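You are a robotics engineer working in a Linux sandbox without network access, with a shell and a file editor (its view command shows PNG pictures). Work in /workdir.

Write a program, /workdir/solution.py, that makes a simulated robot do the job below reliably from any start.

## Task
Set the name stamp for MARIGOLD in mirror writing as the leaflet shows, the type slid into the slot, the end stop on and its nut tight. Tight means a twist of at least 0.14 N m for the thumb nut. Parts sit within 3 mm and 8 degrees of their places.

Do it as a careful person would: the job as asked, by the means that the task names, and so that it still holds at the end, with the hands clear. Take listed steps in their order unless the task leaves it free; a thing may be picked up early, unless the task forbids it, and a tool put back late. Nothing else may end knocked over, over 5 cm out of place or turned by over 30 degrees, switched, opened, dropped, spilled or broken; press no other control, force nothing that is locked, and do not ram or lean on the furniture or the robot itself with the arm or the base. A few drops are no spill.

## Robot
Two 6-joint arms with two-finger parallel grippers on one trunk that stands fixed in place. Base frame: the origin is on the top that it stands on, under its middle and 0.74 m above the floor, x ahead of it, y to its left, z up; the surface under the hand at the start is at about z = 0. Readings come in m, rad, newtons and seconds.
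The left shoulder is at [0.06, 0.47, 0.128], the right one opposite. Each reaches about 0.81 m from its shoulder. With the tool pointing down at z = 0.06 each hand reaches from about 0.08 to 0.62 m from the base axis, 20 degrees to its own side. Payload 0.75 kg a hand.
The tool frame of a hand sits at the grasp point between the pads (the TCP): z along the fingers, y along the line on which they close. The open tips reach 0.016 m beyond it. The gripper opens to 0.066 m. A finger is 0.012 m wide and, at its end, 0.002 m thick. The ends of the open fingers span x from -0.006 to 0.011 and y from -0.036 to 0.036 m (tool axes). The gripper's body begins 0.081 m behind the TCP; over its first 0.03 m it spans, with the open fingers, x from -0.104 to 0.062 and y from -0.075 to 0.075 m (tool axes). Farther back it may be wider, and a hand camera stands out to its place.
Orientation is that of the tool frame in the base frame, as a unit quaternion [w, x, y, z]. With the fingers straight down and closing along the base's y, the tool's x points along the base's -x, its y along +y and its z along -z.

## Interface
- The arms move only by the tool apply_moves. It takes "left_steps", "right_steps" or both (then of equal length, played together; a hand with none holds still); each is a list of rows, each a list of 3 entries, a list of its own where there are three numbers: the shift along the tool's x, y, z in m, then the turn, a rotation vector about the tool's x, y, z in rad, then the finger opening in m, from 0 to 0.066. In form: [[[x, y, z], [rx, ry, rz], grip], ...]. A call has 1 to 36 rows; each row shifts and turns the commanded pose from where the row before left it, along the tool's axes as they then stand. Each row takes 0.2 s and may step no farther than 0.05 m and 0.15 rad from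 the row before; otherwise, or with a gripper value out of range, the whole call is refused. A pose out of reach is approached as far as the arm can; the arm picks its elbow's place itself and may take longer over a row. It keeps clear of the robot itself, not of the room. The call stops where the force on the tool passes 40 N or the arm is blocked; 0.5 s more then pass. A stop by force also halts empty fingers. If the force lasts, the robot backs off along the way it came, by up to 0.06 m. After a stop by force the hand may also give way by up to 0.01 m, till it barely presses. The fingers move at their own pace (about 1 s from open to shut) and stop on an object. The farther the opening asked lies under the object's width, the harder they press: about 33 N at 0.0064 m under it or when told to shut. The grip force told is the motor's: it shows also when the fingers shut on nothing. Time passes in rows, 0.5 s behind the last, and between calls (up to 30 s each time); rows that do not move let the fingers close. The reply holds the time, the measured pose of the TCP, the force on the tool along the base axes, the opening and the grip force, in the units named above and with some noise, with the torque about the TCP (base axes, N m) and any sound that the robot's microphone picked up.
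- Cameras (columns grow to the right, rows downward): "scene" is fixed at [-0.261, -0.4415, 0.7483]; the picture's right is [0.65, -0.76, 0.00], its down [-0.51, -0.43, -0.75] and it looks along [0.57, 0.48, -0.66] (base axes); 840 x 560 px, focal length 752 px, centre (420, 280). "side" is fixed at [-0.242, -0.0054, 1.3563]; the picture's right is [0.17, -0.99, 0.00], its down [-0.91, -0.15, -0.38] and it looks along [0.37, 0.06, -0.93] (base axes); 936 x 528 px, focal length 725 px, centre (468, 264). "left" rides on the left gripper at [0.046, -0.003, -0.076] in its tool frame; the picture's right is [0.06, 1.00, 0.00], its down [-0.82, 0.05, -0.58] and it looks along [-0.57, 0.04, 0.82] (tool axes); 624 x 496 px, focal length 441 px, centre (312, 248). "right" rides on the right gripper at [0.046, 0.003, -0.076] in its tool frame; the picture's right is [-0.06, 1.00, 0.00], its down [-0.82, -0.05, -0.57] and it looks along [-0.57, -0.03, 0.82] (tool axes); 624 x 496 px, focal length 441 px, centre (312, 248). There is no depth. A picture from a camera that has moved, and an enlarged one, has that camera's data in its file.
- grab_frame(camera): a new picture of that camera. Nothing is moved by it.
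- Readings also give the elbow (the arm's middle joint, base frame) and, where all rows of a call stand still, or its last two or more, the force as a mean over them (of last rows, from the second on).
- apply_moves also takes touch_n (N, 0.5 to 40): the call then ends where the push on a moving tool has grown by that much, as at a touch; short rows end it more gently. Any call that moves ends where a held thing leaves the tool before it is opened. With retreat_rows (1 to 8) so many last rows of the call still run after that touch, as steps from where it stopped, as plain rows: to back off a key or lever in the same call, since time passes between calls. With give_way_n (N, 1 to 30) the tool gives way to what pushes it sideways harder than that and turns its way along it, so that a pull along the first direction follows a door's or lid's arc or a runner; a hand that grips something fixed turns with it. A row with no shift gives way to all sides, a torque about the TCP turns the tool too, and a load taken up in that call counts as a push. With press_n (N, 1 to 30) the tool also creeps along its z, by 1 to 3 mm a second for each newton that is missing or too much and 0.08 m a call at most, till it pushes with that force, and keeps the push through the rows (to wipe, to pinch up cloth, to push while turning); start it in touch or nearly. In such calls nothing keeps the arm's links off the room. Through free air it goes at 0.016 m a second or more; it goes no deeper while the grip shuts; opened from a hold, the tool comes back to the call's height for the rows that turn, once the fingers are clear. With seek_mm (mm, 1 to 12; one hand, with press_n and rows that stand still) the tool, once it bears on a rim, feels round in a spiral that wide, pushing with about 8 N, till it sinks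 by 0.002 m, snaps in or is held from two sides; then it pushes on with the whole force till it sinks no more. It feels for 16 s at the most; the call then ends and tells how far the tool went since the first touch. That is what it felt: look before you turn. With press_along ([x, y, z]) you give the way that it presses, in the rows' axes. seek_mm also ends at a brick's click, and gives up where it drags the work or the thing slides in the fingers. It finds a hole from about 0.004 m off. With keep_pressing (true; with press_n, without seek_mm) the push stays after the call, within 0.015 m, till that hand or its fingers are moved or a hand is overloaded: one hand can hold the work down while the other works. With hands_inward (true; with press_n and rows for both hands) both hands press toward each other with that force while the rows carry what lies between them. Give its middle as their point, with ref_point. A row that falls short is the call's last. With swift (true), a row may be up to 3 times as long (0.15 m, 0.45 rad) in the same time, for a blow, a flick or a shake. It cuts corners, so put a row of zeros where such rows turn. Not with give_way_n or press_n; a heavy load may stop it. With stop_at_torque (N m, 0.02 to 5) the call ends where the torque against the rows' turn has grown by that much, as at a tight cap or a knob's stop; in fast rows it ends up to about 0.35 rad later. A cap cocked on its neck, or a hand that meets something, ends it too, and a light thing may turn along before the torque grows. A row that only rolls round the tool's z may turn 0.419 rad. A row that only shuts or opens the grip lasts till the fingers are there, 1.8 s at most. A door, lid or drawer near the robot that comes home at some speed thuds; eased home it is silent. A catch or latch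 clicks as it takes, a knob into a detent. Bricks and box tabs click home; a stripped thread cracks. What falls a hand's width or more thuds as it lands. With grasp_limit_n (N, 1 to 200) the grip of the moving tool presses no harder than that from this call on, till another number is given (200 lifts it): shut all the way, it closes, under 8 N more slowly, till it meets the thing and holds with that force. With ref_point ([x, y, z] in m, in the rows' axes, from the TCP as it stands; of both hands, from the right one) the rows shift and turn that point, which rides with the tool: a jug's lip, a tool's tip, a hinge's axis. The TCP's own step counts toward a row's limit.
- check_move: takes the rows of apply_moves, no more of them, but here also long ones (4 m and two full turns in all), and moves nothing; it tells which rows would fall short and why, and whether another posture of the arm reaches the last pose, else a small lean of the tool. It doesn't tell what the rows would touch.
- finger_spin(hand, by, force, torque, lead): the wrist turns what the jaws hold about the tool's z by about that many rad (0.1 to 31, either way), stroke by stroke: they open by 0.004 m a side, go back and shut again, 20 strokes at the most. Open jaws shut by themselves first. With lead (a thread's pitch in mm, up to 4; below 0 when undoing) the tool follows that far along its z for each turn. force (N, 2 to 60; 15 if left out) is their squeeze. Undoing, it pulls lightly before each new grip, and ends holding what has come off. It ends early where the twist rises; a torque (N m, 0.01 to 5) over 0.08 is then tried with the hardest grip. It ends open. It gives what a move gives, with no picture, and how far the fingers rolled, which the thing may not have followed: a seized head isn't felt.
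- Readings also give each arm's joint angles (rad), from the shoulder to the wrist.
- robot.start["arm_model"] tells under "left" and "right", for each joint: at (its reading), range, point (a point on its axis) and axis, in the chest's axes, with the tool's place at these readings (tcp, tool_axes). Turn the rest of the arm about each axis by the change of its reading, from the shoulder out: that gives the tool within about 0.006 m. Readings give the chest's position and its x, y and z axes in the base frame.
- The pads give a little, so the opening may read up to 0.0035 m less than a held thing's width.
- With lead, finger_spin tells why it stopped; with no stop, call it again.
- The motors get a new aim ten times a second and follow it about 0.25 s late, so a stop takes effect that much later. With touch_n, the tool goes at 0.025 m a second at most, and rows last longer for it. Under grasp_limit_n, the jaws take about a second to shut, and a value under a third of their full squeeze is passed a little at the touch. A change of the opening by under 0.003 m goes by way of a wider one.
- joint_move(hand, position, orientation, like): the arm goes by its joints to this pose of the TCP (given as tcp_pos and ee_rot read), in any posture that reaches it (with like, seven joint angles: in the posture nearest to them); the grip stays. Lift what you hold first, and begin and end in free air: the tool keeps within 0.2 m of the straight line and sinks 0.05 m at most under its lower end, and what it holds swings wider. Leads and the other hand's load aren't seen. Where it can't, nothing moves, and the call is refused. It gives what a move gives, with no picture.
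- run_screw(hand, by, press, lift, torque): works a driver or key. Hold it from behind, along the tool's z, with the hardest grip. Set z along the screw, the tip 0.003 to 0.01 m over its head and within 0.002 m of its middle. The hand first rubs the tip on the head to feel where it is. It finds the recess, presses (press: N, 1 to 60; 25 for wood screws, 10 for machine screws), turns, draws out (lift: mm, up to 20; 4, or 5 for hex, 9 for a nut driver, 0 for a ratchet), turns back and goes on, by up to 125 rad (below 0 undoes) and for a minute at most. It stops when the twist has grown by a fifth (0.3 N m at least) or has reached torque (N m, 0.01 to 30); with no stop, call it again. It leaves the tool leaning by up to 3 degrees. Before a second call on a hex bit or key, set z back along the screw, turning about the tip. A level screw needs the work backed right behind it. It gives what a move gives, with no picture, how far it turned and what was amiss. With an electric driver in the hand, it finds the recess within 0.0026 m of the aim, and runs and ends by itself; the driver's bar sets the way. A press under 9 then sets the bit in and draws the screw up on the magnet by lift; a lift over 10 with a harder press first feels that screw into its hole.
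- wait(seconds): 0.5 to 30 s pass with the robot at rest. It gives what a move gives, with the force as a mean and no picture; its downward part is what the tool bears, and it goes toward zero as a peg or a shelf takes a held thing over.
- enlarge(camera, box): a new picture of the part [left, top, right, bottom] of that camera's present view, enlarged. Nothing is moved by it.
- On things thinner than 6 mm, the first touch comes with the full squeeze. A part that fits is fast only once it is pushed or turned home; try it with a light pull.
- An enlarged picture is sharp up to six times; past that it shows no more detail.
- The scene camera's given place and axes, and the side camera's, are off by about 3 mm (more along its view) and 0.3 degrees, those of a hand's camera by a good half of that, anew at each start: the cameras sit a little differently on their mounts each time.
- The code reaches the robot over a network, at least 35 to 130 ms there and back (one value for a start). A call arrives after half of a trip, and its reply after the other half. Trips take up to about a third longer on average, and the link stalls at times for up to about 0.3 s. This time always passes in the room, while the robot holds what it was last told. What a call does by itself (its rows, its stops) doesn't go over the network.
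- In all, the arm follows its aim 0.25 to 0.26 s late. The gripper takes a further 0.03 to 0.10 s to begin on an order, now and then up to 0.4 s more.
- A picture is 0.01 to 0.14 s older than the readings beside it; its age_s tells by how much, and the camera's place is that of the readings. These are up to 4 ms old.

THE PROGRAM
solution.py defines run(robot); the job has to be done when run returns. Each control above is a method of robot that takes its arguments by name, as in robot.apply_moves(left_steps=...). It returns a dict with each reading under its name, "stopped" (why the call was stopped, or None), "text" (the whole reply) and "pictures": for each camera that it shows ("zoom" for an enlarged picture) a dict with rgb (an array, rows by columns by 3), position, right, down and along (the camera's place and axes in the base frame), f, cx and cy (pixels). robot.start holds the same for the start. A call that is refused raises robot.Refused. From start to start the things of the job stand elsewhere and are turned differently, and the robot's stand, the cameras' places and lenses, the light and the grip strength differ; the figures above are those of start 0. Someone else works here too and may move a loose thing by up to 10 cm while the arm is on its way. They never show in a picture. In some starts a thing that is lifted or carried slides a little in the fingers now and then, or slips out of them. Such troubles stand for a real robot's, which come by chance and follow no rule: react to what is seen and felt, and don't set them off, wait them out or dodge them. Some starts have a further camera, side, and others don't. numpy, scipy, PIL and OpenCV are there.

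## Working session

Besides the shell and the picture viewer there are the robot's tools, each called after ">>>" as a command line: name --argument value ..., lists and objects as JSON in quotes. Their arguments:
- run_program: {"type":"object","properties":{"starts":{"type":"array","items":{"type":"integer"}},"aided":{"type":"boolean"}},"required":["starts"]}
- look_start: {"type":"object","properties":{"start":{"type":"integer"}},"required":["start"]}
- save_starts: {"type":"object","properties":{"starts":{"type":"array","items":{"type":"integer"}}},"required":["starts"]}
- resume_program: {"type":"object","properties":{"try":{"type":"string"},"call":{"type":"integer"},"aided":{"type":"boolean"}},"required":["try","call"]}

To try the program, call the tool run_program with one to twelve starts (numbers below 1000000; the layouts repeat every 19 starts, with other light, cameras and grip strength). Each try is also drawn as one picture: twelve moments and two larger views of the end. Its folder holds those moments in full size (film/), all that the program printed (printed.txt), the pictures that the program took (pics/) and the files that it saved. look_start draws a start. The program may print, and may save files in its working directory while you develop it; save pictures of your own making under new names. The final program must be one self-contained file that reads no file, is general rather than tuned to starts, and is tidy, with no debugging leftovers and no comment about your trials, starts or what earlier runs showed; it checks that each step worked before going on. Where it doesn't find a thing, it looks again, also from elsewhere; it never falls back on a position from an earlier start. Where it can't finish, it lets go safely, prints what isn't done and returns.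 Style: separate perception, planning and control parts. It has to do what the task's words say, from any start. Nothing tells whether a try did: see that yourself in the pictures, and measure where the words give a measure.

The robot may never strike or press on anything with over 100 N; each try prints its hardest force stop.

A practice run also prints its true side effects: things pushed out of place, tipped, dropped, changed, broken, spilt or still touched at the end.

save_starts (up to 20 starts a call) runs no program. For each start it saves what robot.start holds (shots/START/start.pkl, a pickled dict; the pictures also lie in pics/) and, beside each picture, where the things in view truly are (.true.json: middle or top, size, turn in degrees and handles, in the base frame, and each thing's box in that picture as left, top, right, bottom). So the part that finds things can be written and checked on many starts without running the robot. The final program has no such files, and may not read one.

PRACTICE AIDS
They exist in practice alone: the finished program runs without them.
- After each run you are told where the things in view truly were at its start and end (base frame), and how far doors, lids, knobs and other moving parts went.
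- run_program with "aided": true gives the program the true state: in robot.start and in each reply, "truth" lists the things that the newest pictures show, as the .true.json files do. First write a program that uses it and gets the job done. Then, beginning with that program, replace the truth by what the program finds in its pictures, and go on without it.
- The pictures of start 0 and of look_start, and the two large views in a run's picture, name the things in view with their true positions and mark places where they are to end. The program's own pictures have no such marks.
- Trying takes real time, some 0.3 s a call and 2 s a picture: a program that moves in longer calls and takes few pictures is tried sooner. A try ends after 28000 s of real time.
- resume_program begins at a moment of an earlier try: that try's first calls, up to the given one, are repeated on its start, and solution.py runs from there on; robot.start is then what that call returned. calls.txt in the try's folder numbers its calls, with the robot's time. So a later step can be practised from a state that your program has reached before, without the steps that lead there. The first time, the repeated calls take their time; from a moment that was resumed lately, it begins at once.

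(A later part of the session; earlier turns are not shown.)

```bash
cd /workdir && cat src/a_parts.py
```

```text
"""Set the name stamp for MARIGOLD: slide the type into the holder, put on the end stop, tighten the nut.

The file has five parts: geometry and the shapes of the things, perception, the arm model,
planning, and control with the job itself. Lengths are in millimetres and angles in radians;
a pose is a 4 x 4 matrix in the base frame.
"""
from collections import namedtuple
from contextlib import suppress
from copy import copy
from functools import cached_property, partial
from itertools import product

import cv2
import numpy as np
from scipy import ndimage
from scipy.spatial.transform import Rotation

# ======================================================================================
# Geometry and shapes
# ======================================================================================

DEG = np.pi / 180


def pose(position=(0, 0, 0), turn=(0, 0, 0)):
    matrix = np.eye(4)
    matrix[:3, :3] = cv2.Rodrigues(np.array(turn, float))[0]
    matrix[:3, 3] = position
    return matrix


def about_x(angle):
    return pose(turn=(angle, 0, 0))


def about_y(angle):
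    return pose(turn=(0, angle, 0))


def about_z(angle):
    return pose(turn=(0, 0, angle))


def upright(x, y, yaw, z=0.0):
    return pose((x, y, z), (0, 0, yaw))


def inverse(matrix):
    result = np.eye(4)
    result[:3, :3] = matrix[:3, :3].T
    result[:3, 3] = -matrix[:3, 3] @ matrix[:3, :3]
    return result


def transform(matrix, points):
    return np.asarray(points, float) @ matrix[:3, :3].T + matrix[:3, 3]


def difference(a, b):
    """The shift and the rotation vector, in base axes, that take pose b to pose a."""
    return np.r_[a[:3, 3] - b[:3, 3], Rotation.from_matrix(a[:3, :3] @ b[:3, :3].T).as_rotvec()]


def displaced(matrix, step):
    """The pose shifted by step[:3] and turned about its own origin by step[3:], in base axes."""
    result = pose(matrix[:3, 3] + step[:3], step[3:])
    result[:3, :3] = result[:3, :3] @ matrix[:3, :3]
    return result


def raised(matrix, height):
    return pose((0, 0, height)) @ matrix


def heading(matrix):
    return np.arctan2(matrix[1, 0], matrix[0, 0])


def wrapped(angle, period=2 * np.pi):
    return (angle + period / 2) % period - period / 2


def distance(a, b):
    return np.linalg.norm(np.subtract(a, b), axis=-1)


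def chain(points):
    return list(zip(points, points[1:]))


def loop(points):
    return chain(list(points) + [points[0]])


def rectangle(x0, x1, y0, y1, z):
    return loop([(x0, y0, z), (x1, y0, z), (x1, y1, z), (x0, y1, z)])


def ring(radius_x, radius_y, count=20):
    return [(radius_x * np.cos(a), radius_y * np.sin(a)) for a in np.arange(count) * 2 * np.pi / count]


def circle(x, z, radius, count=20):
    return loop([(x + a, b, z) for a, b in ring(radius, radius, count)])


class Shape:
    """A rigid thing: the boxes that it fills, the edges that a camera sees, and the turns in which it can lie."""

    def __init__(self, name, boxes, edges, spacing=1.0, symmetry=2 * np.pi, fallen=()):
        self.name, self.spacing, self.symmetry, self.rests = name, spacing, symmetry, [np.eye(4), *fallen]
        self.boxes = np.array([(np.minimum(a, b), np.maximum(a, b)) for a, b in boxes], float)
        self.low, self.high = self.boxes[:, 0].min(0), self.boxes[:, 1].max(0)
        self.middle, self.size = (self.low + self.high) / 2, self.high - self.low
        self.corners = np.array([corner for box in self.boxes for corner in product(*box.T)])
        points, tangents = [], []
        for start, end in np.array(edges, float):
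            length = distance(start, end)
            count = max(1, int(length / spacing))
            points.append(start + np.outer((np.arange(count) + 0.5) / count, end - start))
            tangents.append(np.tile((end - start) / length, (count, 1)))
        self.points, self.tangents = np.vstack(points), np.vstack(tangents)

    def grounded(self, turn):
        """Its pose when, turned so, it touches the table with its middle over the origin."""
        place = turn @ pose(-self.middle)
        return raised(place, -transform(place, self.corners)[:, 2].min())

    def hides(self, points, eye, margin=-0.3):
        """Which points lie behind the shape as seen from the eye (all in its own frame)."""
        rays = eye - points
        rays[np.abs(rays) < 1e-9] = 1e-9
        a = (self.boxes[:, None, 0] - margin - points) / rays
        b = (self.boxes[:, None, 1] + margin - points) / rays
        near, far = np.minimum(a, b).max(2), np.maximum(a, b).min(2)
        return ((near < far) & (far > 0) & (near < 1)).any(0)

    def gap(self, points):
        """Signed distance of points (in its own frame) from the shape."""
        out = np.maximum(self.boxes[:, None, 0] - points, points - self.boxes[:, None, 1])
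        return (np.linalg.norm(np.maximum(out, 0), axis=2) + np.minimum(out.max(2), 0)).min(0)


# A piece of type stands on its origin; x runs along the slot and y toward the top of its letter.
FOOT, FOOT_TOP, BODY, LETTER_FACE, LETTER_TOP, BLANK_TOP = 13.0, 5.2, 8.83, 24.1, 26.0, 21.0
# The mat hides so much of what stands on it.
MAT = 1.0
# Width of each piece and the outline of its mirrored letter.
LETTERS = {
    "A": (18.0, [[(-1, 7.3), (-7.1, -7.3), (-4.3, -7.3), (-2.5, -3.3), (2.5, -3.3), (4.3, -7.3), (7.1, -7.3), (1, 7.3)],
                 [(0, 2.7), (1.3, -0.7), (-1.3, -0.7)]]),
    "D": (17.0, [[(6.6, 7.3), (0.8, 7.3), (-1.8, 7), (-4, 5.8), (-5.6, 4), (-6.6, 1), (-6.6, -1), (-5.6, -4), (-4, -5.8),
                  (-1.8, -7), (0.8, -7.3), (6.6, -7.3)],
                 [(3.7, 4.6), (0.7, 4.6), (-1.9, 3.8), (-3.6, 1.3), (-3.6, -1.3), (-1.9, -3.8), (0.7, -4.6), (3.7, -4.6)]]),
    "E": (15.2, [[(-5.2, 7.3), (-5.2, 4.6), (2, 4.6), (2, 1.3), (-5, 1.3), (-5, -1.3), (2, -1.3), (2, -4.6), (-5.6, -4.6),
                  (-5.6, -7.3), (5.7, -7.3), (5.7, 7.3)]]),
    "G": (17.3, [[(-6.3, 6), (-6.3, 3.1), (-2.9, 4.4), (0.6, 4.3), (3, 2.6), (3.9, -0.2), (3.5, -2.1), (1.9, -3.9),
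                  (-1.4, -4.7), (-3.7, -4.3), (-3.7, -2.4), (-1.2, -2.4), (-1.2, 0.3), (-6.7, 0.3), (-6.7, -6.1), (-2.6, -7.3),
                  (1.3, -7.1), (3.6, -6.1), (5.5, -4.4), (6.8, -1.4), (6.8, 1), (5.6, 4), (3.8, 5.8), (1.5, 6.9), (-2, 7.2)]]),
    "I": (11.0, [[(-1.5, 7.3), (-1.5, -7.3), (1.5, -7.3), (1.5, 7.3)]]),
    "L": (14.3, [[(5.3, 7.3), (2, 7.3), (2, -4.6), (-5.3, -4.6), (-5.3, -7.3), (5.3, -7.3)]]),
    "M": (21.0, [[(8.6, 7.3), (5.4, 7.3), (0, 2), (-5.4, 7.3), (-8.6, 7.3), (-8.6, -7.3), (-5, -7.3), (-5, 2.3), (0, -2.4),
                  (5, 2.3), (5, -7.3), (8.6, -7.3)]]),
    "N": (18.6, [[(7.4, 7.3), (4.9, 7.3), (-4.4, -2.4), (-4.4, 7.3), (-7.4, 7.3), (-7.4, -7.3), (-4.9, -7.3), (4.4, 2.4),
                  (4.4, -7.3), (7.4, -7.3)]]),
    "O": (19.1, [ring(7.7, 7.4), ring(4.7, 4.6)]),
    "R": (15.8, [[(6.1, 7.3), (0.5, 7.2), (-2, 5.7), (-2.8, 4.4), (-2.9, 2.1), (-1.1, -0.5), (-6, -7.3), (-2.6, -7.3),
                  (0.2, -3.2), (2.4, -1.4), (3.2, -1.4), (3.2, -7.3), (6.1, -7.3)],
                 [(0.7, 4.5), (3.2, 4.6), (3.2, 1.2), (1.2, 1.3), (0, 2.2), (0, 3.4)]]),
}

# The holder lies on its origin; x runs along the slot toward the open end.
SLOT_END, LIPS_START, SLOT_FLOOR, WALL_TOP, LIPS_TOP, STUD, STUD_TOP = -110.3, 46.4, 20.0, 25.2, 28.6, 103.1, 32.0
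# The end stop lies on its origin; x runs from its block to its hole.
STOP_END, STOP_SIDE, STOP_HOLE, STOP_PLATE, STOP_BLOCK, STOP_TOP = 33.8, 12.9, 19.95, 3.6, -18.9, 17.7
NUT_RADIUS, NUT_TOP = 9.85, 12.6


def type_shape(name, width, top, outlines=(), symmetry=2 * np.pi):
    w = width / 2 - 0.15
    edges = rectangle(-w, w, -BODY, BODY, top) + rectangle(-w, w, -FOOT, FOOT, 0)
    for side in (1, -1):
        edges += rectangle(-w, w, side * BODY, side * FOOT, FOOT_TOP)
        for x in (w, -w):
            edges += [((x, side * BODY, FOOT_TOP), (x, side * BODY, top)), ((x, side * FOOT, 0), (x, side * FOOT, FOOT_TOP))]
    for outline in outlines:
        edges += loop([(1.03 * x, 1.03 * y, LETTER_TOP) for x, y in outline])
    boxes = [((-w, -FOOT, 0), (w, FOOT, FOOT_TOP)), ((-w, -BODY, 0), (w, BODY, top))]
    flank = np.pi / 2 + np.arctan2(FOOT - BODY, top - FOOT_TOP)
    fallen = about_y(np.pi / 2), about_y(-np.pi / 2), about_x(flank), about_x(-flank), about_x(np.pi)
    shape = Shape(name, boxes, edges, symmetry=symmetry, fallen=fallen)
    shape.width = width
    return shape


def stop_shape():
    edges = rectangle(-STOP_END, STOP_BLOCK, -STOP_SIDE, STOP_SIDE, STOP_TOP) + circle(STOP_HOLE, STOP_PLATE, 3.5, 16)
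    edges += [((x, -y, z), (x, y, z)) for x, y, z in ((-STOP_END, STOP_SIDE, 0), (STOP_BLOCK, STOP_SIDE, STOP_PLATE),
                                                    (STOP_END, 10, 0), (STOP_END, 10, STOP_PLATE))]
    for y in (STOP_SIDE, -STOP_SIDE):
        edges += chain([(STOP_END - 3, y, 0), (-STOP_END, y, 0), (-STOP_END, y, STOP_TOP)])
        edges += chain([(STOP_END - 3, y, STOP_PLATE), (STOP_BLOCK, y, STOP_PLATE), (STOP_BLOCK, y, STOP_TOP)])
    boxes = [((-STOP_END, -STOP_SIDE, 0), (x, STOP_SIDE, z)) for x, z in ((STOP_END, STOP_PLATE), (STOP_BLOCK, STOP_TOP))]
    back = np.pi - np.arctan2(STOP_TOP - STOP_PLATE, STOP_END - STOP_BLOCK)
    return Shape("end stop", boxes, edges, 1.5, fallen=(about_x(np.pi / 2), about_x(-np.pi / 2), about_y(-np.pi / 2), about_y(back)))


def nut_shape():
    boxes = [((-x, -y, 0), (x, y, NUT_TOP)) for x, y in ((9.4, 2.6), (8.4, 4.9), (6.9, 6.9), (4.9, 8.4), (2.6, 9.4))]
    edges = circle(0, NUT_TOP, NUT_RADIUS, 48) + circle(0, 0, NUT_RADIUS - 0.3, 40)
    return Shape("thumb nut", boxes, edges, symmetry=DEG, fallen=(about_y(np.pi / 2), about_y(np.pi)))


def holder_shape():
    length, width, wood, steel_x, steel_y, trough, lip = 134.9, 39.9, 17.7, 118.0, 22.0, 13.5, 9.5
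    edges = rectangle(-length, length, -width, width, wood) + rectangle(-length, length, -width, width, 0)
    edges += circle(STUD, STUD_TOP - 0.3, 2.05, 12)
    edges += [((x, -y, z), (x, y, z)) for x, y, z in ((steel_x, trough, SLOT_FLOOR), (-steel_x, steel_y, LIPS_TOP),
                                                    (SLOT_END, steel_y, LIPS_TOP), (SLOT_END, lip, SLOT_FLOOR))]
    boxes = [((-length, -width, 0), (length, width, wood)), ((-steel_x, -steel_y, 0), (steel_x, steel_y, SLOT_FLOOR)),
             ((-steel_x, -steel_y, 0), (SLOT_END, steel_y, LIPS_TOP)), ((-156.5, -11.5, 0), (156.5, 11.5, 3.3)),
             ((STUD - 2.2, -2.2, 0), (STUD + 2.2, 2.2, STUD_TOP - 0.3))]
    for s in (1, -1):
        edges += rectangle(LIPS_START, steel_x, s * steel_y, s * (trough + 1.5), WALL_TOP)
        edges += [((LIPS_START, s * trough, z), (steel_x, s * trough, z)) for z in (WALL_TOP - 1.5, SLOT_FLOOR)]
        edges += chain([(x, s * y, LIPS_TOP) for x, y in ((-steel_x, steel_y), (LIPS_START, steel_y), (LIPS_START, lip + 3.4),
                                                        (LIPS_START - 4.9, lip), (SLOT_END, lip))])
        edges += chain([(s * length, 11.5, 3.3), (s * 156.5, 11.5, 3.3), (s * 156.5, -11.5, 3.3), (s * length, -11.5, 3.3)])
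        edges += [((s * length, y, wood), (s * 119, y, wood)) for y in (22.45, -22.45)]
        boxes += [((-steel_x, s * trough, 0), (steel_x, s * steel_y, WALL_TOP - 1.5)),
                  ((-steel_x, s * (trough + 1.5), 0), (steel_x, s * steel_y, WALL_TOP)),
                  ((-steel_x, s * lip, WALL_TOP), (LIPS_START - 4.9, s * steel_y, LIPS_TOP)),
                  ((-steel_x, s * (lip + 3.4), WALL_TOP), (LIPS_START, s * steel_y, LIPS_TOP))]
    return Shape("holder", boxes, edges, 2.0)


TYPE = {letter: type_shape("letter " + letter, width, LETTER_FACE, outlines, np.pi if letter in "INO" else 2 * np.pi)
        for letter, (width, outlines) in LETTERS.items()}
BLANK, STOP, NUT, HOLDER = type_shape("blank", 12.0, BLANK_TOP, symmetry=np.pi), stop_shape(), nut_shape(), holder_shape()
# From the closed end on, as the leaflet shows it: the name runs backward between two blanks.
ROW = [BLANK] + [TYPE[letter] for letter in reversed("MARIGOLD")] + [BLANK]
```

```bash
cd /workdir && sed -n 1,320p src/b_perception.py
```

```text
# ======================================================================================
# Perception
# ======================================================================================

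Fit = namedtuple("Fit", "shape pose score seen information")
DIRECTIONS = 12


def belief(shifts, degrees, frame=np.eye(4)):
    """How firmly a pose is expected, from its spread along and about the axes of a frame."""
    axes = np.kron(np.eye(2), frame[:3, :3])
    return axes @ np.diag(1 / np.square(np.r_[shifts, np.multiply(degrees, DEG)])) @ axes.T


ON_TABLE = belief((10, 10, 0.3), (0.1, 0.1, 15))


class Picture:
    """One picture, the pose of its camera (x right, y down, z along) and what blocks its view."""

    def __init__(self, data, camera=None):
        self.rgb, self.focal = np.asarray(data["rgb"]), data["f"]
        self.centre = np.array([data["cx"], data["cy"]]) - 0.5
        self.size = np.array(self.rgb.shape[1::-1])
        self.camera = self.stated_camera(data) if camera is None else camera
        self.open = np.ones(self.rgb.shape[:2], np.uint8)
        self._edge_maps = {}

    @staticmethod
    def stated_camera(data):
        axes = Rotation.from_matrix(np.array([data["right"], data["down"], data["along"]]).T)
        return pose(1000 * np.array(data["position"]), axes.as_rotvec())

    @property
    def eye(self):
        return self.camera[:3, 3]

    def project(self, points):
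        local = (points - self.eye) @ self.camera[:3, :3]
        return local[..., :2] / np.maximum(local[..., 2:], 1) * self.focal + self.centre

    def ray(self, pixels):
        flat = (np.asarray(pixels) - self.centre) / self.focal
        rays = np.concatenate([flat, np.ones_like(flat[..., :1])], -1) @ self.camera[:3, :3].T
        return rays / np.linalg.norm(rays, axis=-1, keepdims=True)

    def on_plane(self, pixel, height):
        ray = self.ray(pixel)
        return self.eye + ray * (height - self.eye[2]) / min(ray[2], -0.05)

    def resolution(self, points):
        """Pixels per millimetre at the points."""
        return self.focal / np.maximum((points - self.eye) @ self.camera[:3, 2], 1)

    def paint(self, mask, corners, value, margin=0):
        """Fill the outline of a convex body into a mask."""
        pixels = np.clip(self.project(corners), -20000, 20000).round().astype(np.int32)
        hull = cv2.convexHull(pixels)
        cv2.fillConvexPoly(mask, hull, value)
        if margin:
            cv2.polylines(mask, [hull], True, value, 2 * margin)

    def erase(self, mask, shape, place, margin):
        for corners in transform(place, shape.corners).reshape(-1, 8, 3):
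            self.paint(mask, corners, 0, margin)

    def without(self, things):
        """A copy in which the edges that known things account for are blocked out."""
        rest = copy(self)
        edges = np.zeros_like(self.open)
        for thing in things:
            _, pixels, normals = visible_edges(self, thing.shape, thing.pose)
            half = normals[:, ::-1] * (1, -1) * 0.5 * thing.shape.spacing * self.resolution(thing.middle)
            cv2.polylines(edges, list(np.clip(np.stack([pixels - half, pixels + half], 1), -999, 9999).round().astype(np.int32)), False, 1, 3)
        rest.open, rest._edge_maps = self.open * (1 - edges), {}
        return rest

    def shows(self, pixels, border=3):
        inside = ((pixels >= border) & (pixels < self.size - 1 - border)).all(-1)
        index = np.clip(pixels, 0, self.size - 1).astype(int)
        return inside & (self.open[index[..., 1], index[..., 0]] > 0)

    def rectify(self, image, grid):
        pixels = self.project(grid).astype(np.float32)
        return cv2.remap(image, pixels[..., 0], pixels[..., 1], cv2.INTER_LINEAR)

    @cached_property
    def tone(self):
        return cv2.GaussianBlur(np.log(self.rgb.astype(np.float32) + 25), (0, 0), 0.6)

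    @cached_property
    def colour(self):
        """Redness, blueness and lightness of each pixel on a log scale, relative to the green mat."""
        red, green, blue = cv2.split(np.log(cv2.GaussianBlur(self.rgb.astype(np.float32), (0, 0), 0.8) + 6))
        planes = np.dstack([red - green, blue - green, green])
        greenish = (planes[..., 0] + planes[..., 1] < -0.25) & (planes[..., 0] < 0.05) & (self.open > 0)
        return planes - (np.median(planes[greenish][::7], axis=0) if greenish.any() else np.float32([-0.3, -0.3, 4.9]))

    @cached_property
    def mat(self):
        red, blue, light = cv2.split(self.colour)
        return ((np.hypot(red, 0.8 * blue) < 0.15) & (light > -1.3)).astype(np.uint8)

    @cached_property
    def brass(self):
        red, blue, _ = cv2.split(self.colour)
        return ((red - blue > 0.4) & (blue < 0.05) & (red > 0.1)).astype(np.uint8)

    def coloured_like(self, shape, region):
        """The share of a region that has a shape's colour: the stop is blue, the nut black, a blank grey and a letter brass."""
        red, blue, light = self.colour[region > 0].T
        brass = self.brass[region > 0] > 0
        like = {STOP: blue > red + 0.05, NUT: (light < -0.5) & ~brass, BLANK: ~brass}.get(shape, brass)
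        return like.sum() / max(1, like.size)

    def silhouette(self, shape, place):
        outside = np.ones_like(self.open)
        self.erase(outside, shape, place, 0)
        return cv2.erode(1 - outside, disc(2)) * self.open

    def edge_maps(self, shrink):
        """For each of twelve directions, how much like an edge across it each pixel of the shrunk picture is."""
        if shrink not in self._edge_maps:
            small = cv2.resize(self.tone, None, fx=1 / shrink, fy=1 / shrink, interpolation=cv2.INTER_AREA)
            gx, gy = cv2.Sobel(small, cv2.CV_32F, 1, 0) / 8, cv2.Sobel(small, cv2.CV_32F, 0, 1) / 8
            xx, xy, yy = (gx * gx).sum(2), (gx * gy).sum(2), (gy * gy).sum(2)
            total = xx + yy + 1e-9
            strength = np.sqrt(total) / (np.sqrt(total) + 0.05)
            strength *= cv2.resize(self.open, small.shape[1::-1], interpolation=cv2.INTER_NEAREST)
            maps = []
            for angle in np.arange(DIRECTIONS) * np.pi / DIRECTIONS:
                c, s = float(np.cos(angle)), float(np.sin(angle))
                share = np.square(np.square((c * c * xx + 2 * c * s * xy + s * s * yy) / total))
                maps.append(cv2.GaussianBlur(share * strength, (0, 0), 0.8))
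            self._edge_maps[shrink] = np.array(maps)
        return self._edge_maps[shrink]


def visible_edges(picture, shape, place, others=(), stride=1):
    """Edge points of a placed shape that nothing hides: in space, in the picture, and their normals there."""
    local, tangents = shape.points[::stride], shape.tangents[::stride]
    free = ~shape.hides(local, transform(inverse(place), picture.eye))
    points = transform(place, local)
    if points[:, 2].min() < 3:
        points[:, 2] = np.maximum(points[:, 2], points[:, 2].min() + MAT)
    for other in others:
        back = inverse(other.pose)
        free &= ~other.shape.hides(transform(back, points), transform(back, picture.eye), other.margin)
    points = points[free]
    pixels = picture.project(points)
    along = picture.project(points + 0.1 * tangents[free] @ place[:3, :3].T) - pixels
    along /= np.linalg.norm(along, axis=1, keepdims=True) + 1e-12
    return points, pixels, along[:, ::-1] * (1, -1)


def search(picture, shape, guesses, reach, grain, others=(), keep=3):
    """Slide each guessed pose over the picture by up to reach (mm) and return those that lie best on its edges."""
    scale = picture.resolution(transform(guesses[0], shape.middle))
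    shrink = int(np.clip(round(scale * grain), 1, 4))
    span = int(np.ceil(reach * scale / shrink))
    maps = picture.edge_maps(shrink)
    found = []
    for guess in guesses:
        points, pixels, normals = visible_edges(picture, shape, guess, others, 1 + len(shape.points) // 250)
        cells = np.round((pixels + 0.5) / shrink - 0.5).astype(int)
        near = ((cells > -span) & (cells < np.array(maps.shape[:0:-1]) + span)).all(1)
        if near.sum() < 10:
            continue
        cells, normals = cells[near], normals[near]
        low, high = cells.min(0) - span, cells.max(0) + span + 1
        part = maps[:, max(low[1], 0):high[1], max(low[0], 0):high[0]]
        before = np.maximum(-low, 0)
        after = high - low - before - part.shape[:0:-1]
        part = np.pad(part, ((0, 0), (before[1], after[1]), (before[0], after[0])))
        windows = np.lib.stride_tricks.sliding_window_view(part, (2 * span + 1, 2 * span + 1), (1, 2))
        bins = np.round(np.arctan2(normals[:, 1], normals[:, 0]) / np.pi * DIRECTIONS).astype(int) % DIRECTIONS
        cells -= low + span
        votes = windows[bins, cells[:, 1], cells[:, 0]].sum(0) / len(points)
        row, column = np.unravel_index(votes.argmax(), votes.shape)
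        middle = np.clip(pixels[near], 0, picture.size).mean(0)
        swing = np.cross(picture.ray(middle), picture.ray(middle + shrink * np.array([column - span, row - span])))
        found.append((votes.max(), pose(picture.eye, swing) @ pose(-picture.eye) @ guess, guess))
    found.sort(key=lambda entry: -entry[0])
    return [(start, guess) for _, start, guess in found[:keep]]


def edge_offsets(picture, pixels, normals, blur):
    """How far along its normal each point is from an edge in the picture, and how sure that is."""
    steps = np.arange(-np.ceil(2.5 * blur) - 2, np.ceil(2.5 * blur) + 2.5)
    profile = 0
    for side in (-1.5, 0, 1.5):
        probes = (pixels + side * normals[:, ::-1] * (1, -1))[:, None] + steps[:, None] * normals[:, None]
        probes = probes.astype(np.float32)
        profile = profile + cv2.remap(picture.tone, probes[..., 0], probes[..., 1], cv2.INTER_LINEAR,
                                      borderMode=cv2.BORDER_REPLICATE)
    slope = np.linalg.norm(profile[:, 2:] - profile[:, :-2], axis=2) / 3
    left, middle, right = slope[:, :-2], slope[:, 1:-1], slope[:, 2:]
    peak = (middle > left) & (middle >= right)
    offsets = steps[2:-2] + np.where(peak, 0.5 * (left - right) / np.where(peak, left - 2 * middle + right, 1), 0)
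    weights = peak * middle ** 2 / (middle ** 2 + 0.08 ** 2) * np.exp(-0.5 * (offsets / blur) ** 2)
    total = weights.sum(1)
    return (weights * offsets).sum(1) / (total + 1e-9), np.minimum(total, 1)


def refine(picture, shape, start, expected, prior, others=(), blurs=(4, 3, 2.5, 2, 1.5, 1.5, 1.2, 1.2, 1.2)):
    """Pull a pose onto the picture's edges, while the prior holds it near the expected pose."""
    place = start
    for blur in blurs:
        points, pixels, normals = visible_edges(picture, shape, place, others)
        shown = picture.shows(pixels)
        if shown.sum() < 12:
            return Fit(shape, place, 0.0, 0.0, np.zeros((6, 6)))
        points, pixels, normals = points[shown], pixels[shown], normals[shown]
        offsets, weights = edge_offsets(picture, pixels, normals, blur)
        inward = -(normals * (pixels - picture.centre)).sum(1) / picture.focal
        pull = np.c_[normals, inward] @ picture.camera[:3, :3].T * picture.resolution(points)[:, None]
        jacobian = np.c_[pull, np.cross(points - place[:3, 3], pull)]
        weighted = jacobian.T * weights / 4
        information = weighted @ jacobian
        step = np.linalg.solve(information + prior, 1.4 * weighted @ offsets + prior @ difference(expected, place))
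        place = displaced(place, step)
    return Fit(shape, place, weights.mean(), shown.mean(), information)


def locate(picture, shape, guesses, reach, prior, others=(), grain=0.7, keep=3):
    """The best fit of a shape within reach of the guessed poses."""
    starts = [(guesses[0], guesses[0])] + search(picture, shape, guesses, reach, grain, others, keep)
    return best_fit(refine(picture, shape, start, guess, prior, others) for start, guess in starts)


def best_fit(fits):
    return max(fits, key=lambda fit: fit.score * fit.seen ** 0.3)


def find_held(picture, shape, tool, seat, lifted, others):
    """Fit a held thing. Before it is lifted its height is known; after that it stays, unless it has clearly sunk or swung."""
    before, level = tool @ seat, about_z(heading(tool @ about_z(np.pi / 2)) - np.pi / 2)

    def fitted(shift, spread):
        return refine(picture, shape, pose(level[:3, :3] @ shift) @ before, before, belief(spread, (1.5, 0.25, 1.5), level), others)

    if lifted:
        options = [(fitted((0, 0, 0), (0.2, 1, 0.2)), 0)] + [(fitted((0, 0, -z), (0.2, 1, 3)), 0.05) for z in (0, 2, 4, 6, 8)]
    else:
        options = [(fitted((x, 0, 0), (1.5, 1, 0.5)), 0) for x in (-2, 0, 2)]
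    pivot = tool @ pose((3, 0, 10))
    for limit, step in ((12, 3), (120, 6)):
        guesses = [pivot @ about_y(pitch * DEG) @ inverse(pivot) @ before for pitch in sorted(range(-limit, limit + 1, step), key=abs)]
        fit = locate(picture, shape, guesses, 7, belief((3, 1.5, 3), (1.5, 3, 1.5), tool), others, 0.4, keep=4)
        options.append((fit, 0.1 + min(0.18, 0.009 * distance(difference(fit.pose, before)[3:], 0) / DEG)))
    return max(options, key=lambda option: (option[0].score - option[1]) * min(1, 3 * option[0].seen) ** 0.3)[0]


def turned(place, angles):
    return [displaced(place, np.array([0, 0, 0, 0, 0, angle])) for angle in angles]


def plane_grid(low, high, step, height):
    x, y = np.meshgrid(np.arange(low[0], high[0], step), np.arange(low[1], high[1], step), indexing="ij")
    return np.dstack([x, y, np.full_like(x, height, float)])


class LetterReader:
    """Tells the letters and their turn by correlating the picture, seen from straight above, with their faces."""

    HALF, STEP = 13, 6 * DEG

    def __init__(self):
        self.entries, faces, masks = [], [], []
        side = 2 * self.HALF + 1
        for letter, (width, outlines) in LETTERS.items():
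            for yaw in np.arange(0, TYPE[letter].symmetry - 1e-6, self.STEP):
                spin = about_z(yaw)[:2, :2]
                frame = [(x * (width / 2 - 0.7), y * (BODY - 0.3)) for x, y in ((1, 1), (1, -1), (-1, -1), (-1, 1))]
                layers = []
                for polygons in (outlines, [frame]):
                    fine = np.zeros((4 * side, 4 * side), np.uint8)
                    cv2.fillPoly(fine, [np.int32(((np.array(p) @ spin.T)[:, ::-1] * 4 + 2 * side - 0.5) * 16 + 0.5)
                                        for p in polygons], 255, shift=4)
                    layers.append(cv2.resize(fine, (side, side), interpolation=cv2.INTER_AREA).astype(np.float32))
                mask = (layers[1] > 127).ravel()
                face = cv2.GaussianBlur(layers[0], (0, 0), 0.6).ravel()
                face = (face - face[mask].mean()) * mask
                self.entries.append((letter, yaw))
                faces.append(face / np.linalg.norm(face))
                masks.append(mask)
        self.faces, self.masks = np.float32(faces).T, np.float32(masks).T

    def read(self, picture, region):
        """Likely letters in a region of the picture, as (likeness, shape, pose), the best first."""
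        rows, columns = np.nonzero(region)
        spots = np.array([picture.on_plane(pixel, LETTER_TOP)
                          for pixel in cv2.convexHull(np.c_[columns, rows].astype(np.int32))[:, 0]])
        low, high = spots.min(0)[:2] - self.HALF, spots.max(0)[:2] + self.HALF + 1
        if (high - low).max() > 250:
            return []
        grid = plane_grid(low, high, 1.0, LETTER_TOP)
        light = picture.rgb[..., :2].mean(2, dtype=np.float32)
        light = cv2.GaussianBlur(light, (0, 0), max(0.3, 0.35 * picture.resolution(spots[0])))
        inner = np.s_[self.HALF:-self.HALF, self.HALF:-self.HALF]
        inside = picture.rectify(region, grid)[inner] > 0
        if not inside.any():
            return []
        patches = np.lib.stride_tricks.sliding_window_view(picture.rectify(light, grid), (2 * self.HALF + 1,) * 2)
        patches = patches[inside].reshape(inside.sum(), -1)
        count = self.masks.sum(0)
        spread = np.square(patches) @ self.masks - np.square(patches @ self.masks) / count
        likeness = patches @ self.faces / np.sqrt(np.maximum(spread, 0) + 60 * count)
        spots, best, values = grid[inner][inside], likeness.argmax(1), likeness.max(1)
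        found = []
        while values.max() > 0.7:
            index = values.argmax()
            letter, yaw = self.entries[best[index]]
            found.append((values[index], TYPE[letter], upright(*spots[index, :2], yaw)))
            values[distance(spots, spots[index]) < 3] = 0
        return found


def read_closely(picture, fit, others):
```

```bash
cd /workdir && sed -n 320,602p src/b_perception.py
```

```text
def read_closely(picture, fit, others):
    """The letter, and its turn, that fits best where a standing piece has been fitted in a close picture."""
    rivals = [(shape, fit.pose @ about_z(turn)) for shape in TYPE.values() for turn in np.arange(0, 6, np.pi) if turn < shape.symmetry]
    best = best_fit(refine(picture, shape, start, start, ON_TABLE, others, (2, 1.5, 1.2, 1.2)) for shape, start in rivals)
    return best if best.score > fit.score + 0.015 else fit


def blobs(mask, smallest):
    count, labels, stats, centres = cv2.connectedComponentsWithStats(mask)
    return [((labels == k).astype(np.uint8), centres[k]) for k in range(1, count) if stats[k, cv2.CC_STAT_AREA] >= smallest]


def disc(radius):
    return cv2.getStructuringElement(cv2.MORPH_ELLIPSE, (2 * max(1, int(radius)) + 1,) * 2)


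def overlap(fit, others):
    """How deep a fitted thing would stand inside others."""
    points = transform(fit.pose, fit.shape.points)
    return max(-other.gap(points).min() for other in others)


def find_things(picture, reader, known, on_floor):
    """Fits of the loose things that stand in a picture, and the places of blobs that fit no standing thing."""
    rest = (1 - picture.mat) * picture.open
    for thing in known:
        picture.erase(rest, thing.shape, thing.pose, 3)
    coarse = np.stack(np.meshgrid(np.arange(2, picture.size[0], 4), np.arange(2, picture.size[1], 4)), -1)
    rays = picture.ray(coarse)
    spots = picture.eye + rays * (LETTER_TOP - picture.eye[2]) / np.minimum(rays[..., 2:], -0.05)
    usable = on_floor(spots) & (picture.resolution(spots) * np.sqrt(np.maximum(-rays[..., 2], 0)) > 0.85)
    rest *= cv2.resize(usable.astype(np.uint8), tuple(picture.size), interpolation=cv2.INTER_NEAREST)
    fits = []
    for region, centre in blobs(cv2.morphologyEx(rest, cv2.MORPH_CLOSE, disc(2)), 120):
        if (region & picture.brass).sum() < 25:
            continue
        for likeness, shape, guess in reader.read(picture, region)[:12]:
            if all(distance(guess[:2, 3], fit.pose[:2, 3]) > 13 for fit in fits):
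                fit = refine(picture, shape, guess, guess, ON_TABLE, known, (2, 1.5, 1.5, 1.2, 1.2, 1.2))
                face = picture.project(transform(fit.pose, shape.points[shape.points[:, 2] > LETTER_FACE]))
                if fit.score > 0.7 and fit.score + likeness > 1.58 and fit.seen > 0.7 and picture.shows(face).all():
                    fits.append(fit)
    for fit in fits:
        picture.erase(rest, fit.shape, fit.pose, 2 + int(picture.resolution(fit.pose[:3, 3])))
    strays = []
    for region, centre in blobs(cv2.morphologyEx(rest, cv2.MORPH_OPEN, disc(1)), 80):
        spot = picture.on_plane(centre, 10)
        area = region.sum() / picture.resolution(spot) ** 2
        if not 70 < area < 4000:
            continue
        shapes = [shape for shape, sized in ((STOP, area > 500), (BLANK, area < 1300), (NUT, area < 1300))
                  if sized and picture.coloured_like(shape, region) > 0.6]
        tried = [locate(picture, shape, turned(upright(*spot[:2], 0), np.arange(0, shape.symmetry - 1e-6, 9 * DEG)),
                        12 if shape is STOP else 9, ON_TABLE, known) for shape in shapes]
        best = max(tried, key=lambda fit: fit.score, default=None)
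        if best and best.score > 0.72 and best.seen > 0.75 and overlap(best, known) < 3:
            fits.append(best)
        elif area > 200:
            strays.append(spot)
    return fits, strays


def rested(shape, place, eye, supports):
    """The pose moved along the line of sight to where the shape first meets the table or one of the supports."""
    middle, outline = transform(place, shape.middle), transform(place, shape.points[::3])
    sight = (middle - eye) / (eye[2] - middle[2])
    lowest = transform(place, shape.corners)[:, 2].min()
    for depth in np.arange(lowest - 50, lowest, 1.0):
        if min(thing.gap(outline + depth * sight).min() for thing in supports) < -1.5:
            return pose((depth - 2) * sight) @ place
    return pose(lowest * sight) @ place


def hole_shows(picture, place):
    """Evidence for (above 0) or against a hole in the underside of a nut with this pose; the nut's top is closed."""
    eye = transform(inverse(place), picture.eye)
    if eye[2] > -0.3 * np.linalg.norm(eye):
        return 0.0
    rings = transform(place, [[(x, y, 0) for x, y in ring(radius, radius)] for radius in (1.5, 5.5)])
    hole, face = np.median(picture.rectify(picture.colour, rings)[..., 2], axis=1)
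    return face - hole - 0.15


def agreement(pictures, shape, place, supports, lean):
    """Fit a resting shape near a pose in several pictures: how well it does in them all, and the pose they agree on."""
    prior = belief((3, 3, 1), (lean, lean, 3))
    fits = [locate(picture, shape, [place], 5, prior, supports, 0.5, keep=1) for picture in pictures]
    fits = [fit for fit in fits if fit.seen > 0.5]
    if len(fits) < 2:
        return 0.0, place
    steps = np.array([difference(fit.pose, place) for fit in fits])
    place = displaced(place, steps.mean(0))
    spread = steps.std(0)
    merit = np.mean([fit.score for fit in fits]) - 0.03 * max(0, np.linalg.norm(spread[:3]) - 2) - 0.01 * np.linalg.norm(spread[3:]) / DEG
    merit -= max(0, 0.6 - np.mean([picture.coloured_like(shape, picture.silhouette(shape, place)) for picture in pictures]))
    if shape is NUT:
        place = max(place, place @ pose((0, 0, NUT_TOP), (np.pi, 0, 0)), key=lambda way: sum(hole_shows(view, way) for view in pictures))
    return merit, rested(shape, place, transform(place, shape.middle) + (0, 0, 300), supports)


def find_fallen(pictures, shape, spot, reach, known, supports, leaning):
    """Poses near a spot in which a shape lies flat, or else leans, in all the pictures; as (merit, pose), the best first."""
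    if leaning:
        turns = [pose(turn=turn) for turn in Rotation.random(5000, random_state=1).as_rotvec()]
    else:
        turns = [about_z(yaw) @ rest for rest in shape.rests for yaw in np.arange(0, 360, 10) * DEG]
    guesses = [pose(spot) @ turn @ pose(-shape.middle) for turn in turns]
    lean, found = 5 if leaning else 0.4, []
    for picture in pictures:
        for start, guess in search(picture.without(known), shape, guesses, reach, 0.9, keep=10 if leaning else 6):
            place = rested(shape, displaced(guess, np.r_[difference(start, guess)[:3], 0, 0, 0]), picture.eye, supports)
            place = locate(picture, shape, [place], 3, belief((3, 3, 1), (2 * lean, 2 * lean, 8)), supports, keep=1).pose
            if all(distance(place[:3, 3], other[:3, 3]) > 3 or distance(difference(place, other)[3:], 0) > 8 * DEG for _, other in found):
                found.append(agreement(pictures, shape, place, supports, lean))
    best = sorted(found, key=lambda entry: -entry[0])[:6]
    return sorted((agreement(pictures, shape, place, supports, lean) for _, place in best), key=lambda entry: -entry[0])


def find_holder(pictures):
    """Rough poses of the holder, the likeliest first: a wooden frame with mat all round it."""
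    step, low, high = 4.0, (60, -420), (620, 420)
    grid = plane_grid(low, high, step, 14)
    wood, mat = 0, 0
    for picture in pictures:
        red, blue, _ = cv2.split(picture.colour)
        wood = wood + picture.rectify(np.float32((red > 0.45) & (np.abs(blue) < 0.45) & (picture.open > 0)), grid)
        mat = mat + picture.rectify(np.float32(picture.mat * picture.open), grid)
    offsets = plane_grid((-45 * step, -45 * step), (45.5 * step, 45.5 * step), step, 0)
    found = []
    for yaw in np.arange(-130, -49, 4) * DEG:
        x, y, _ = np.abs(transform(about_z(-yaw), offsets)).transpose(2, 0, 1)
        inside = (x < HOLDER.boxes[0, 1, 0]) & (y < HOLDER.high[1])
        frame = inside & ((x > 118) | (y > 22))
        around = (x < 160) & (y < 62) & ~inside
        score = (cv2.filter2D(wood, -1, np.float32(frame - 0.5 * around)) + cv2.filter2D(mat, -1, np.float32(0.3 * around - inside)))
        score[(np.abs(grid[..., 1]) > 260) | (grid[..., 0] < 160) | (grid[..., 0] > 480)] = -np.inf
        index = np.unravel_index(score.argmax(), score.shape)
        found.append((score.max(), upright(*grid[index][:2], yaw)))
    return [place for _, place in sorted(found, key=lambda entry: -entry[0])]


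class Thing:
    """A thing whose place is known."""

    def __init__(self, shape, place, margin=0.0):
        self.shape, self.pose, self.margin = shape, place, margin

    @property
    def middle(self):
        return transform(self.pose, self.shape.middle)

    @property
    def standing(self):
        """Whether it stands upright on the mat."""
        return self.pose[2, 2] > 0.97 and self.pose[2, 3] < 6

    def gap(self, points):
        return self.shape.gap(transform(inverse(self.pose), points))


class Scene:
    """What the pictures have told so far: the holder, the parts in it, the loose things and the free floor."""

    CELL, LOW, HIGH = 5.0, (-80, -480), (640, 540)
    NEAREST_LEAFLET, LEAFLET_LEAN = 380.0, 0.32
    STANDS = ((0, 0, 50), (60, 470, 105), (60, -470, 105))

    def __init__(self):
        self.reader = LetterReader()
        self.holder, self.set, self.loose, self.strays = None, [], [], []
        self.floor = plane_grid(self.LOW, self.HIGH, self.CELL, 0)
        self.seen_free = np.zeros(self.floor.shape[:2], bool)
        self.seen_close = np.zeros(self.floor.shape[:2], bool)
        self.backdrop = np.full(self.floor.shape[1], self.NEAREST_LEAFLET)

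    @property
    def fixed(self):
        return [self.holder] + self.set

    def move_holder(self, place):
        """Take a better estimate of the holder's pose; what is set in it goes along."""
        for thing in self.set:
            thing.pose = place @ inverse(self.holder.pose) @ thing.pose
        self.holder.pose = place

    def all_of(self, shape):
        return [thing for thing in self.loose if thing.shape is shape]

    def lacks(self, shape):
        """Whether fewer things of a shape are known than the job needs."""
        return sum(thing.shape is shape for thing in self.set + self.loose) < (ROW + [STOP, NUT]).count(shape)

    def backdrop_at(self, y):
        return np.interp(y, self.floor[0, :, 1], self.backdrop)

    def on_floor(self, points, margin=0.0):
        """Whether loose parts may lie at these points."""
        x, y = points[..., 0], points[..., 1]
        free = (x > self.LOW[0] + margin) & (x < np.maximum(self.backdrop_at(y), 480) + 45 - margin) & (np.abs(y - 30) < 480)
        for stand_x, stand_y, radius in self.STANDS:
            free &= np.hypot(x - stand_x, y - stand_y) > radius + margin
        return free

    def in_work_area(self, points):
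        x, y = points[..., 0], points[..., 1]
        near = (x > 0) & (x < np.clip(self.backdrop_at(y), 450, 505)) & (np.abs(y - self.holder.pose[1, 3]) < 400)
        return near & self.on_floor(points, 10)

    def mark(self, spot, radius, seen):
        self.seen_close[distance(self.floor[..., :2], spot[:2]) < radius] = seen

    def least_seen(self, sign, least):
        """The middle of the widest patch on one side that no close picture has shown, unless it is under the least share."""
        unseen = self.in_work_area(self.floor) & ~self.seen_close
        share = ndimage.uniform_filter(unseen.astype(float), 25) * (unseen & (sign * self.floor[..., 1] >= 0))
        return self.floor.reshape(-1, 3)[share.argmax()] if share.max() > least else None

    def suspects(self, spot, radius):
        """Places, with how far round them, where something may lie that isn't known; the nearest to a spot first."""
        places = [(stray, 22) for stray in self.strays if self.in_work_area(stray)]
        places += [(transform(self.holder.pose, (along, 0, 30)), 48) for along in (-110, -55, 0, 55, 110)]
        places = [place for place in places if distance(place[0][:2], spot[:2]) < radius + place[1]]
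        return sorted(places, key=lambda place: distance(place[0][:2], spot[:2]) + 4 * place[1])

    def note_floor(self, picture):
        """Mark where a picture shows bare mat; the leaflets stand where the bare mat ends."""
        self.seen_free |= picture.rectify(picture.mat * picture.open * 255, self.floor) > 200
        free = ndimage.binary_opening(self.seen_free, np.ones((2, 2))) | (self.floor[..., 0] < self.NEAREST_LEAFLET)
        blocked = ndimage.binary_opening(np.pad(~free, ((0, 12), (0, 0)), constant_values=True), np.ones((11, 1)))
        self.backdrop = ndimage.median_filter(self.LOW[0] + self.CELL * blocked.argmax(0), 15)

    def note_things(self, picture):
        """Bring the loose things up to date with a picture."""
        fits, strays = find_things(picture, self.reader, self.fixed, self.on_floor)
        self.loose = [thing for thing in self.loose if not self.is_gone(picture, thing)]
        self.strays = [spot for spot in self.strays if not self.shows_bare(picture, spot)]
        for fit in sorted(fits, key=lambda entry: entry.score):
            found = Thing(fit.shape, fit.pose)
            if all(thing.standing or distance(thing.middle, found.middle) > 14 for thing in self.loose):
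                self.loose = [thing for thing in self.loose if distance(thing.middle, found.middle) > 14] + [found]
        for spot in strays:
            self.strays = [other for other in self.strays if distance(other, spot) > 20] + [spot]
        self.strays = [spot for spot in self.strays if all(thing.gap(spot[None])[0] > 12 for thing in self.loose)]
        self.seen_close |= self.well_shown(picture, self.floor + (0, 0, 13))

    def note_fallen(self, pictures, shape, spot, reach, leaning):
        """Look in pictures of one spot for a shape that may lie any way up; true where it is there."""
        letters = [thing for thing in self.loose if thing.shape in TYPE.values() and thing.shape is not shape]
        for merit, place in find_fallen(pictures, shape, spot, reach, self.fixed + letters, self.fixed, leaning):
            found = Thing(shape, place)
            rivals = [thing for thing in self.loose if distance(thing.middle, found.middle) < 10
                      or max(overlap(found, [thing]), overlap(thing, [found])) > 2.5]
            if merit < (0.63 if shape in (STOP, NUT) else 0.72) or overlap(found, self.fixed) > 3:
                continue
            if all(thing.shape is shape or agreement(pictures, thing.shape, thing.pose, self.fixed, 0.4)[0] < merit for thing in rivals):
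                self.loose = [thing for thing in self.loose if thing not in rivals] + [found]
                return True
        return False

    def is_gone(self, picture, thing):
        if self.shows_bare(picture, thing.middle):
            return True
        if not thing.standing or not self.well_shown(picture, thing.middle[None, None])[0, 0]:
            return False
        others = [other for other in self.fixed + self.loose if other is not thing]
        return locate(picture, thing.shape, [thing.pose], 6, ON_TABLE, others).score < 0.55

    @staticmethod
    def well_shown(picture, points):
        """Whether a part at each of the points would be wholly in the picture and large enough to tell."""
        room = cv2.distanceTransform(np.pad(picture.open, 1), cv2.DIST_L2, 3)[1:-1, 1:-1]
        scale = picture.resolution(points)
        steep = (picture.eye[2] - points[..., 2]) / distance(points, picture.eye)
        ahead = (points - picture.eye) @ picture.camera[:3, 2] > 30
        return ahead & (picture.rectify(room, points) > 22 * scale) & (scale * np.sqrt(np.maximum(steep, 0)) > 1.1) & (steep > 0.6)

    @staticmethod
    def shows_bare(picture, point):
        pixels = picture.project(point + np.array(list(product((-5, 0, 5), (-5, 0, 5), (0,)))))
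        if not picture.shows(pixels).all():
            return False
        return picture.mat[pixels[:, 1].astype(int), pixels[:, 0].astype(int)].all()
```

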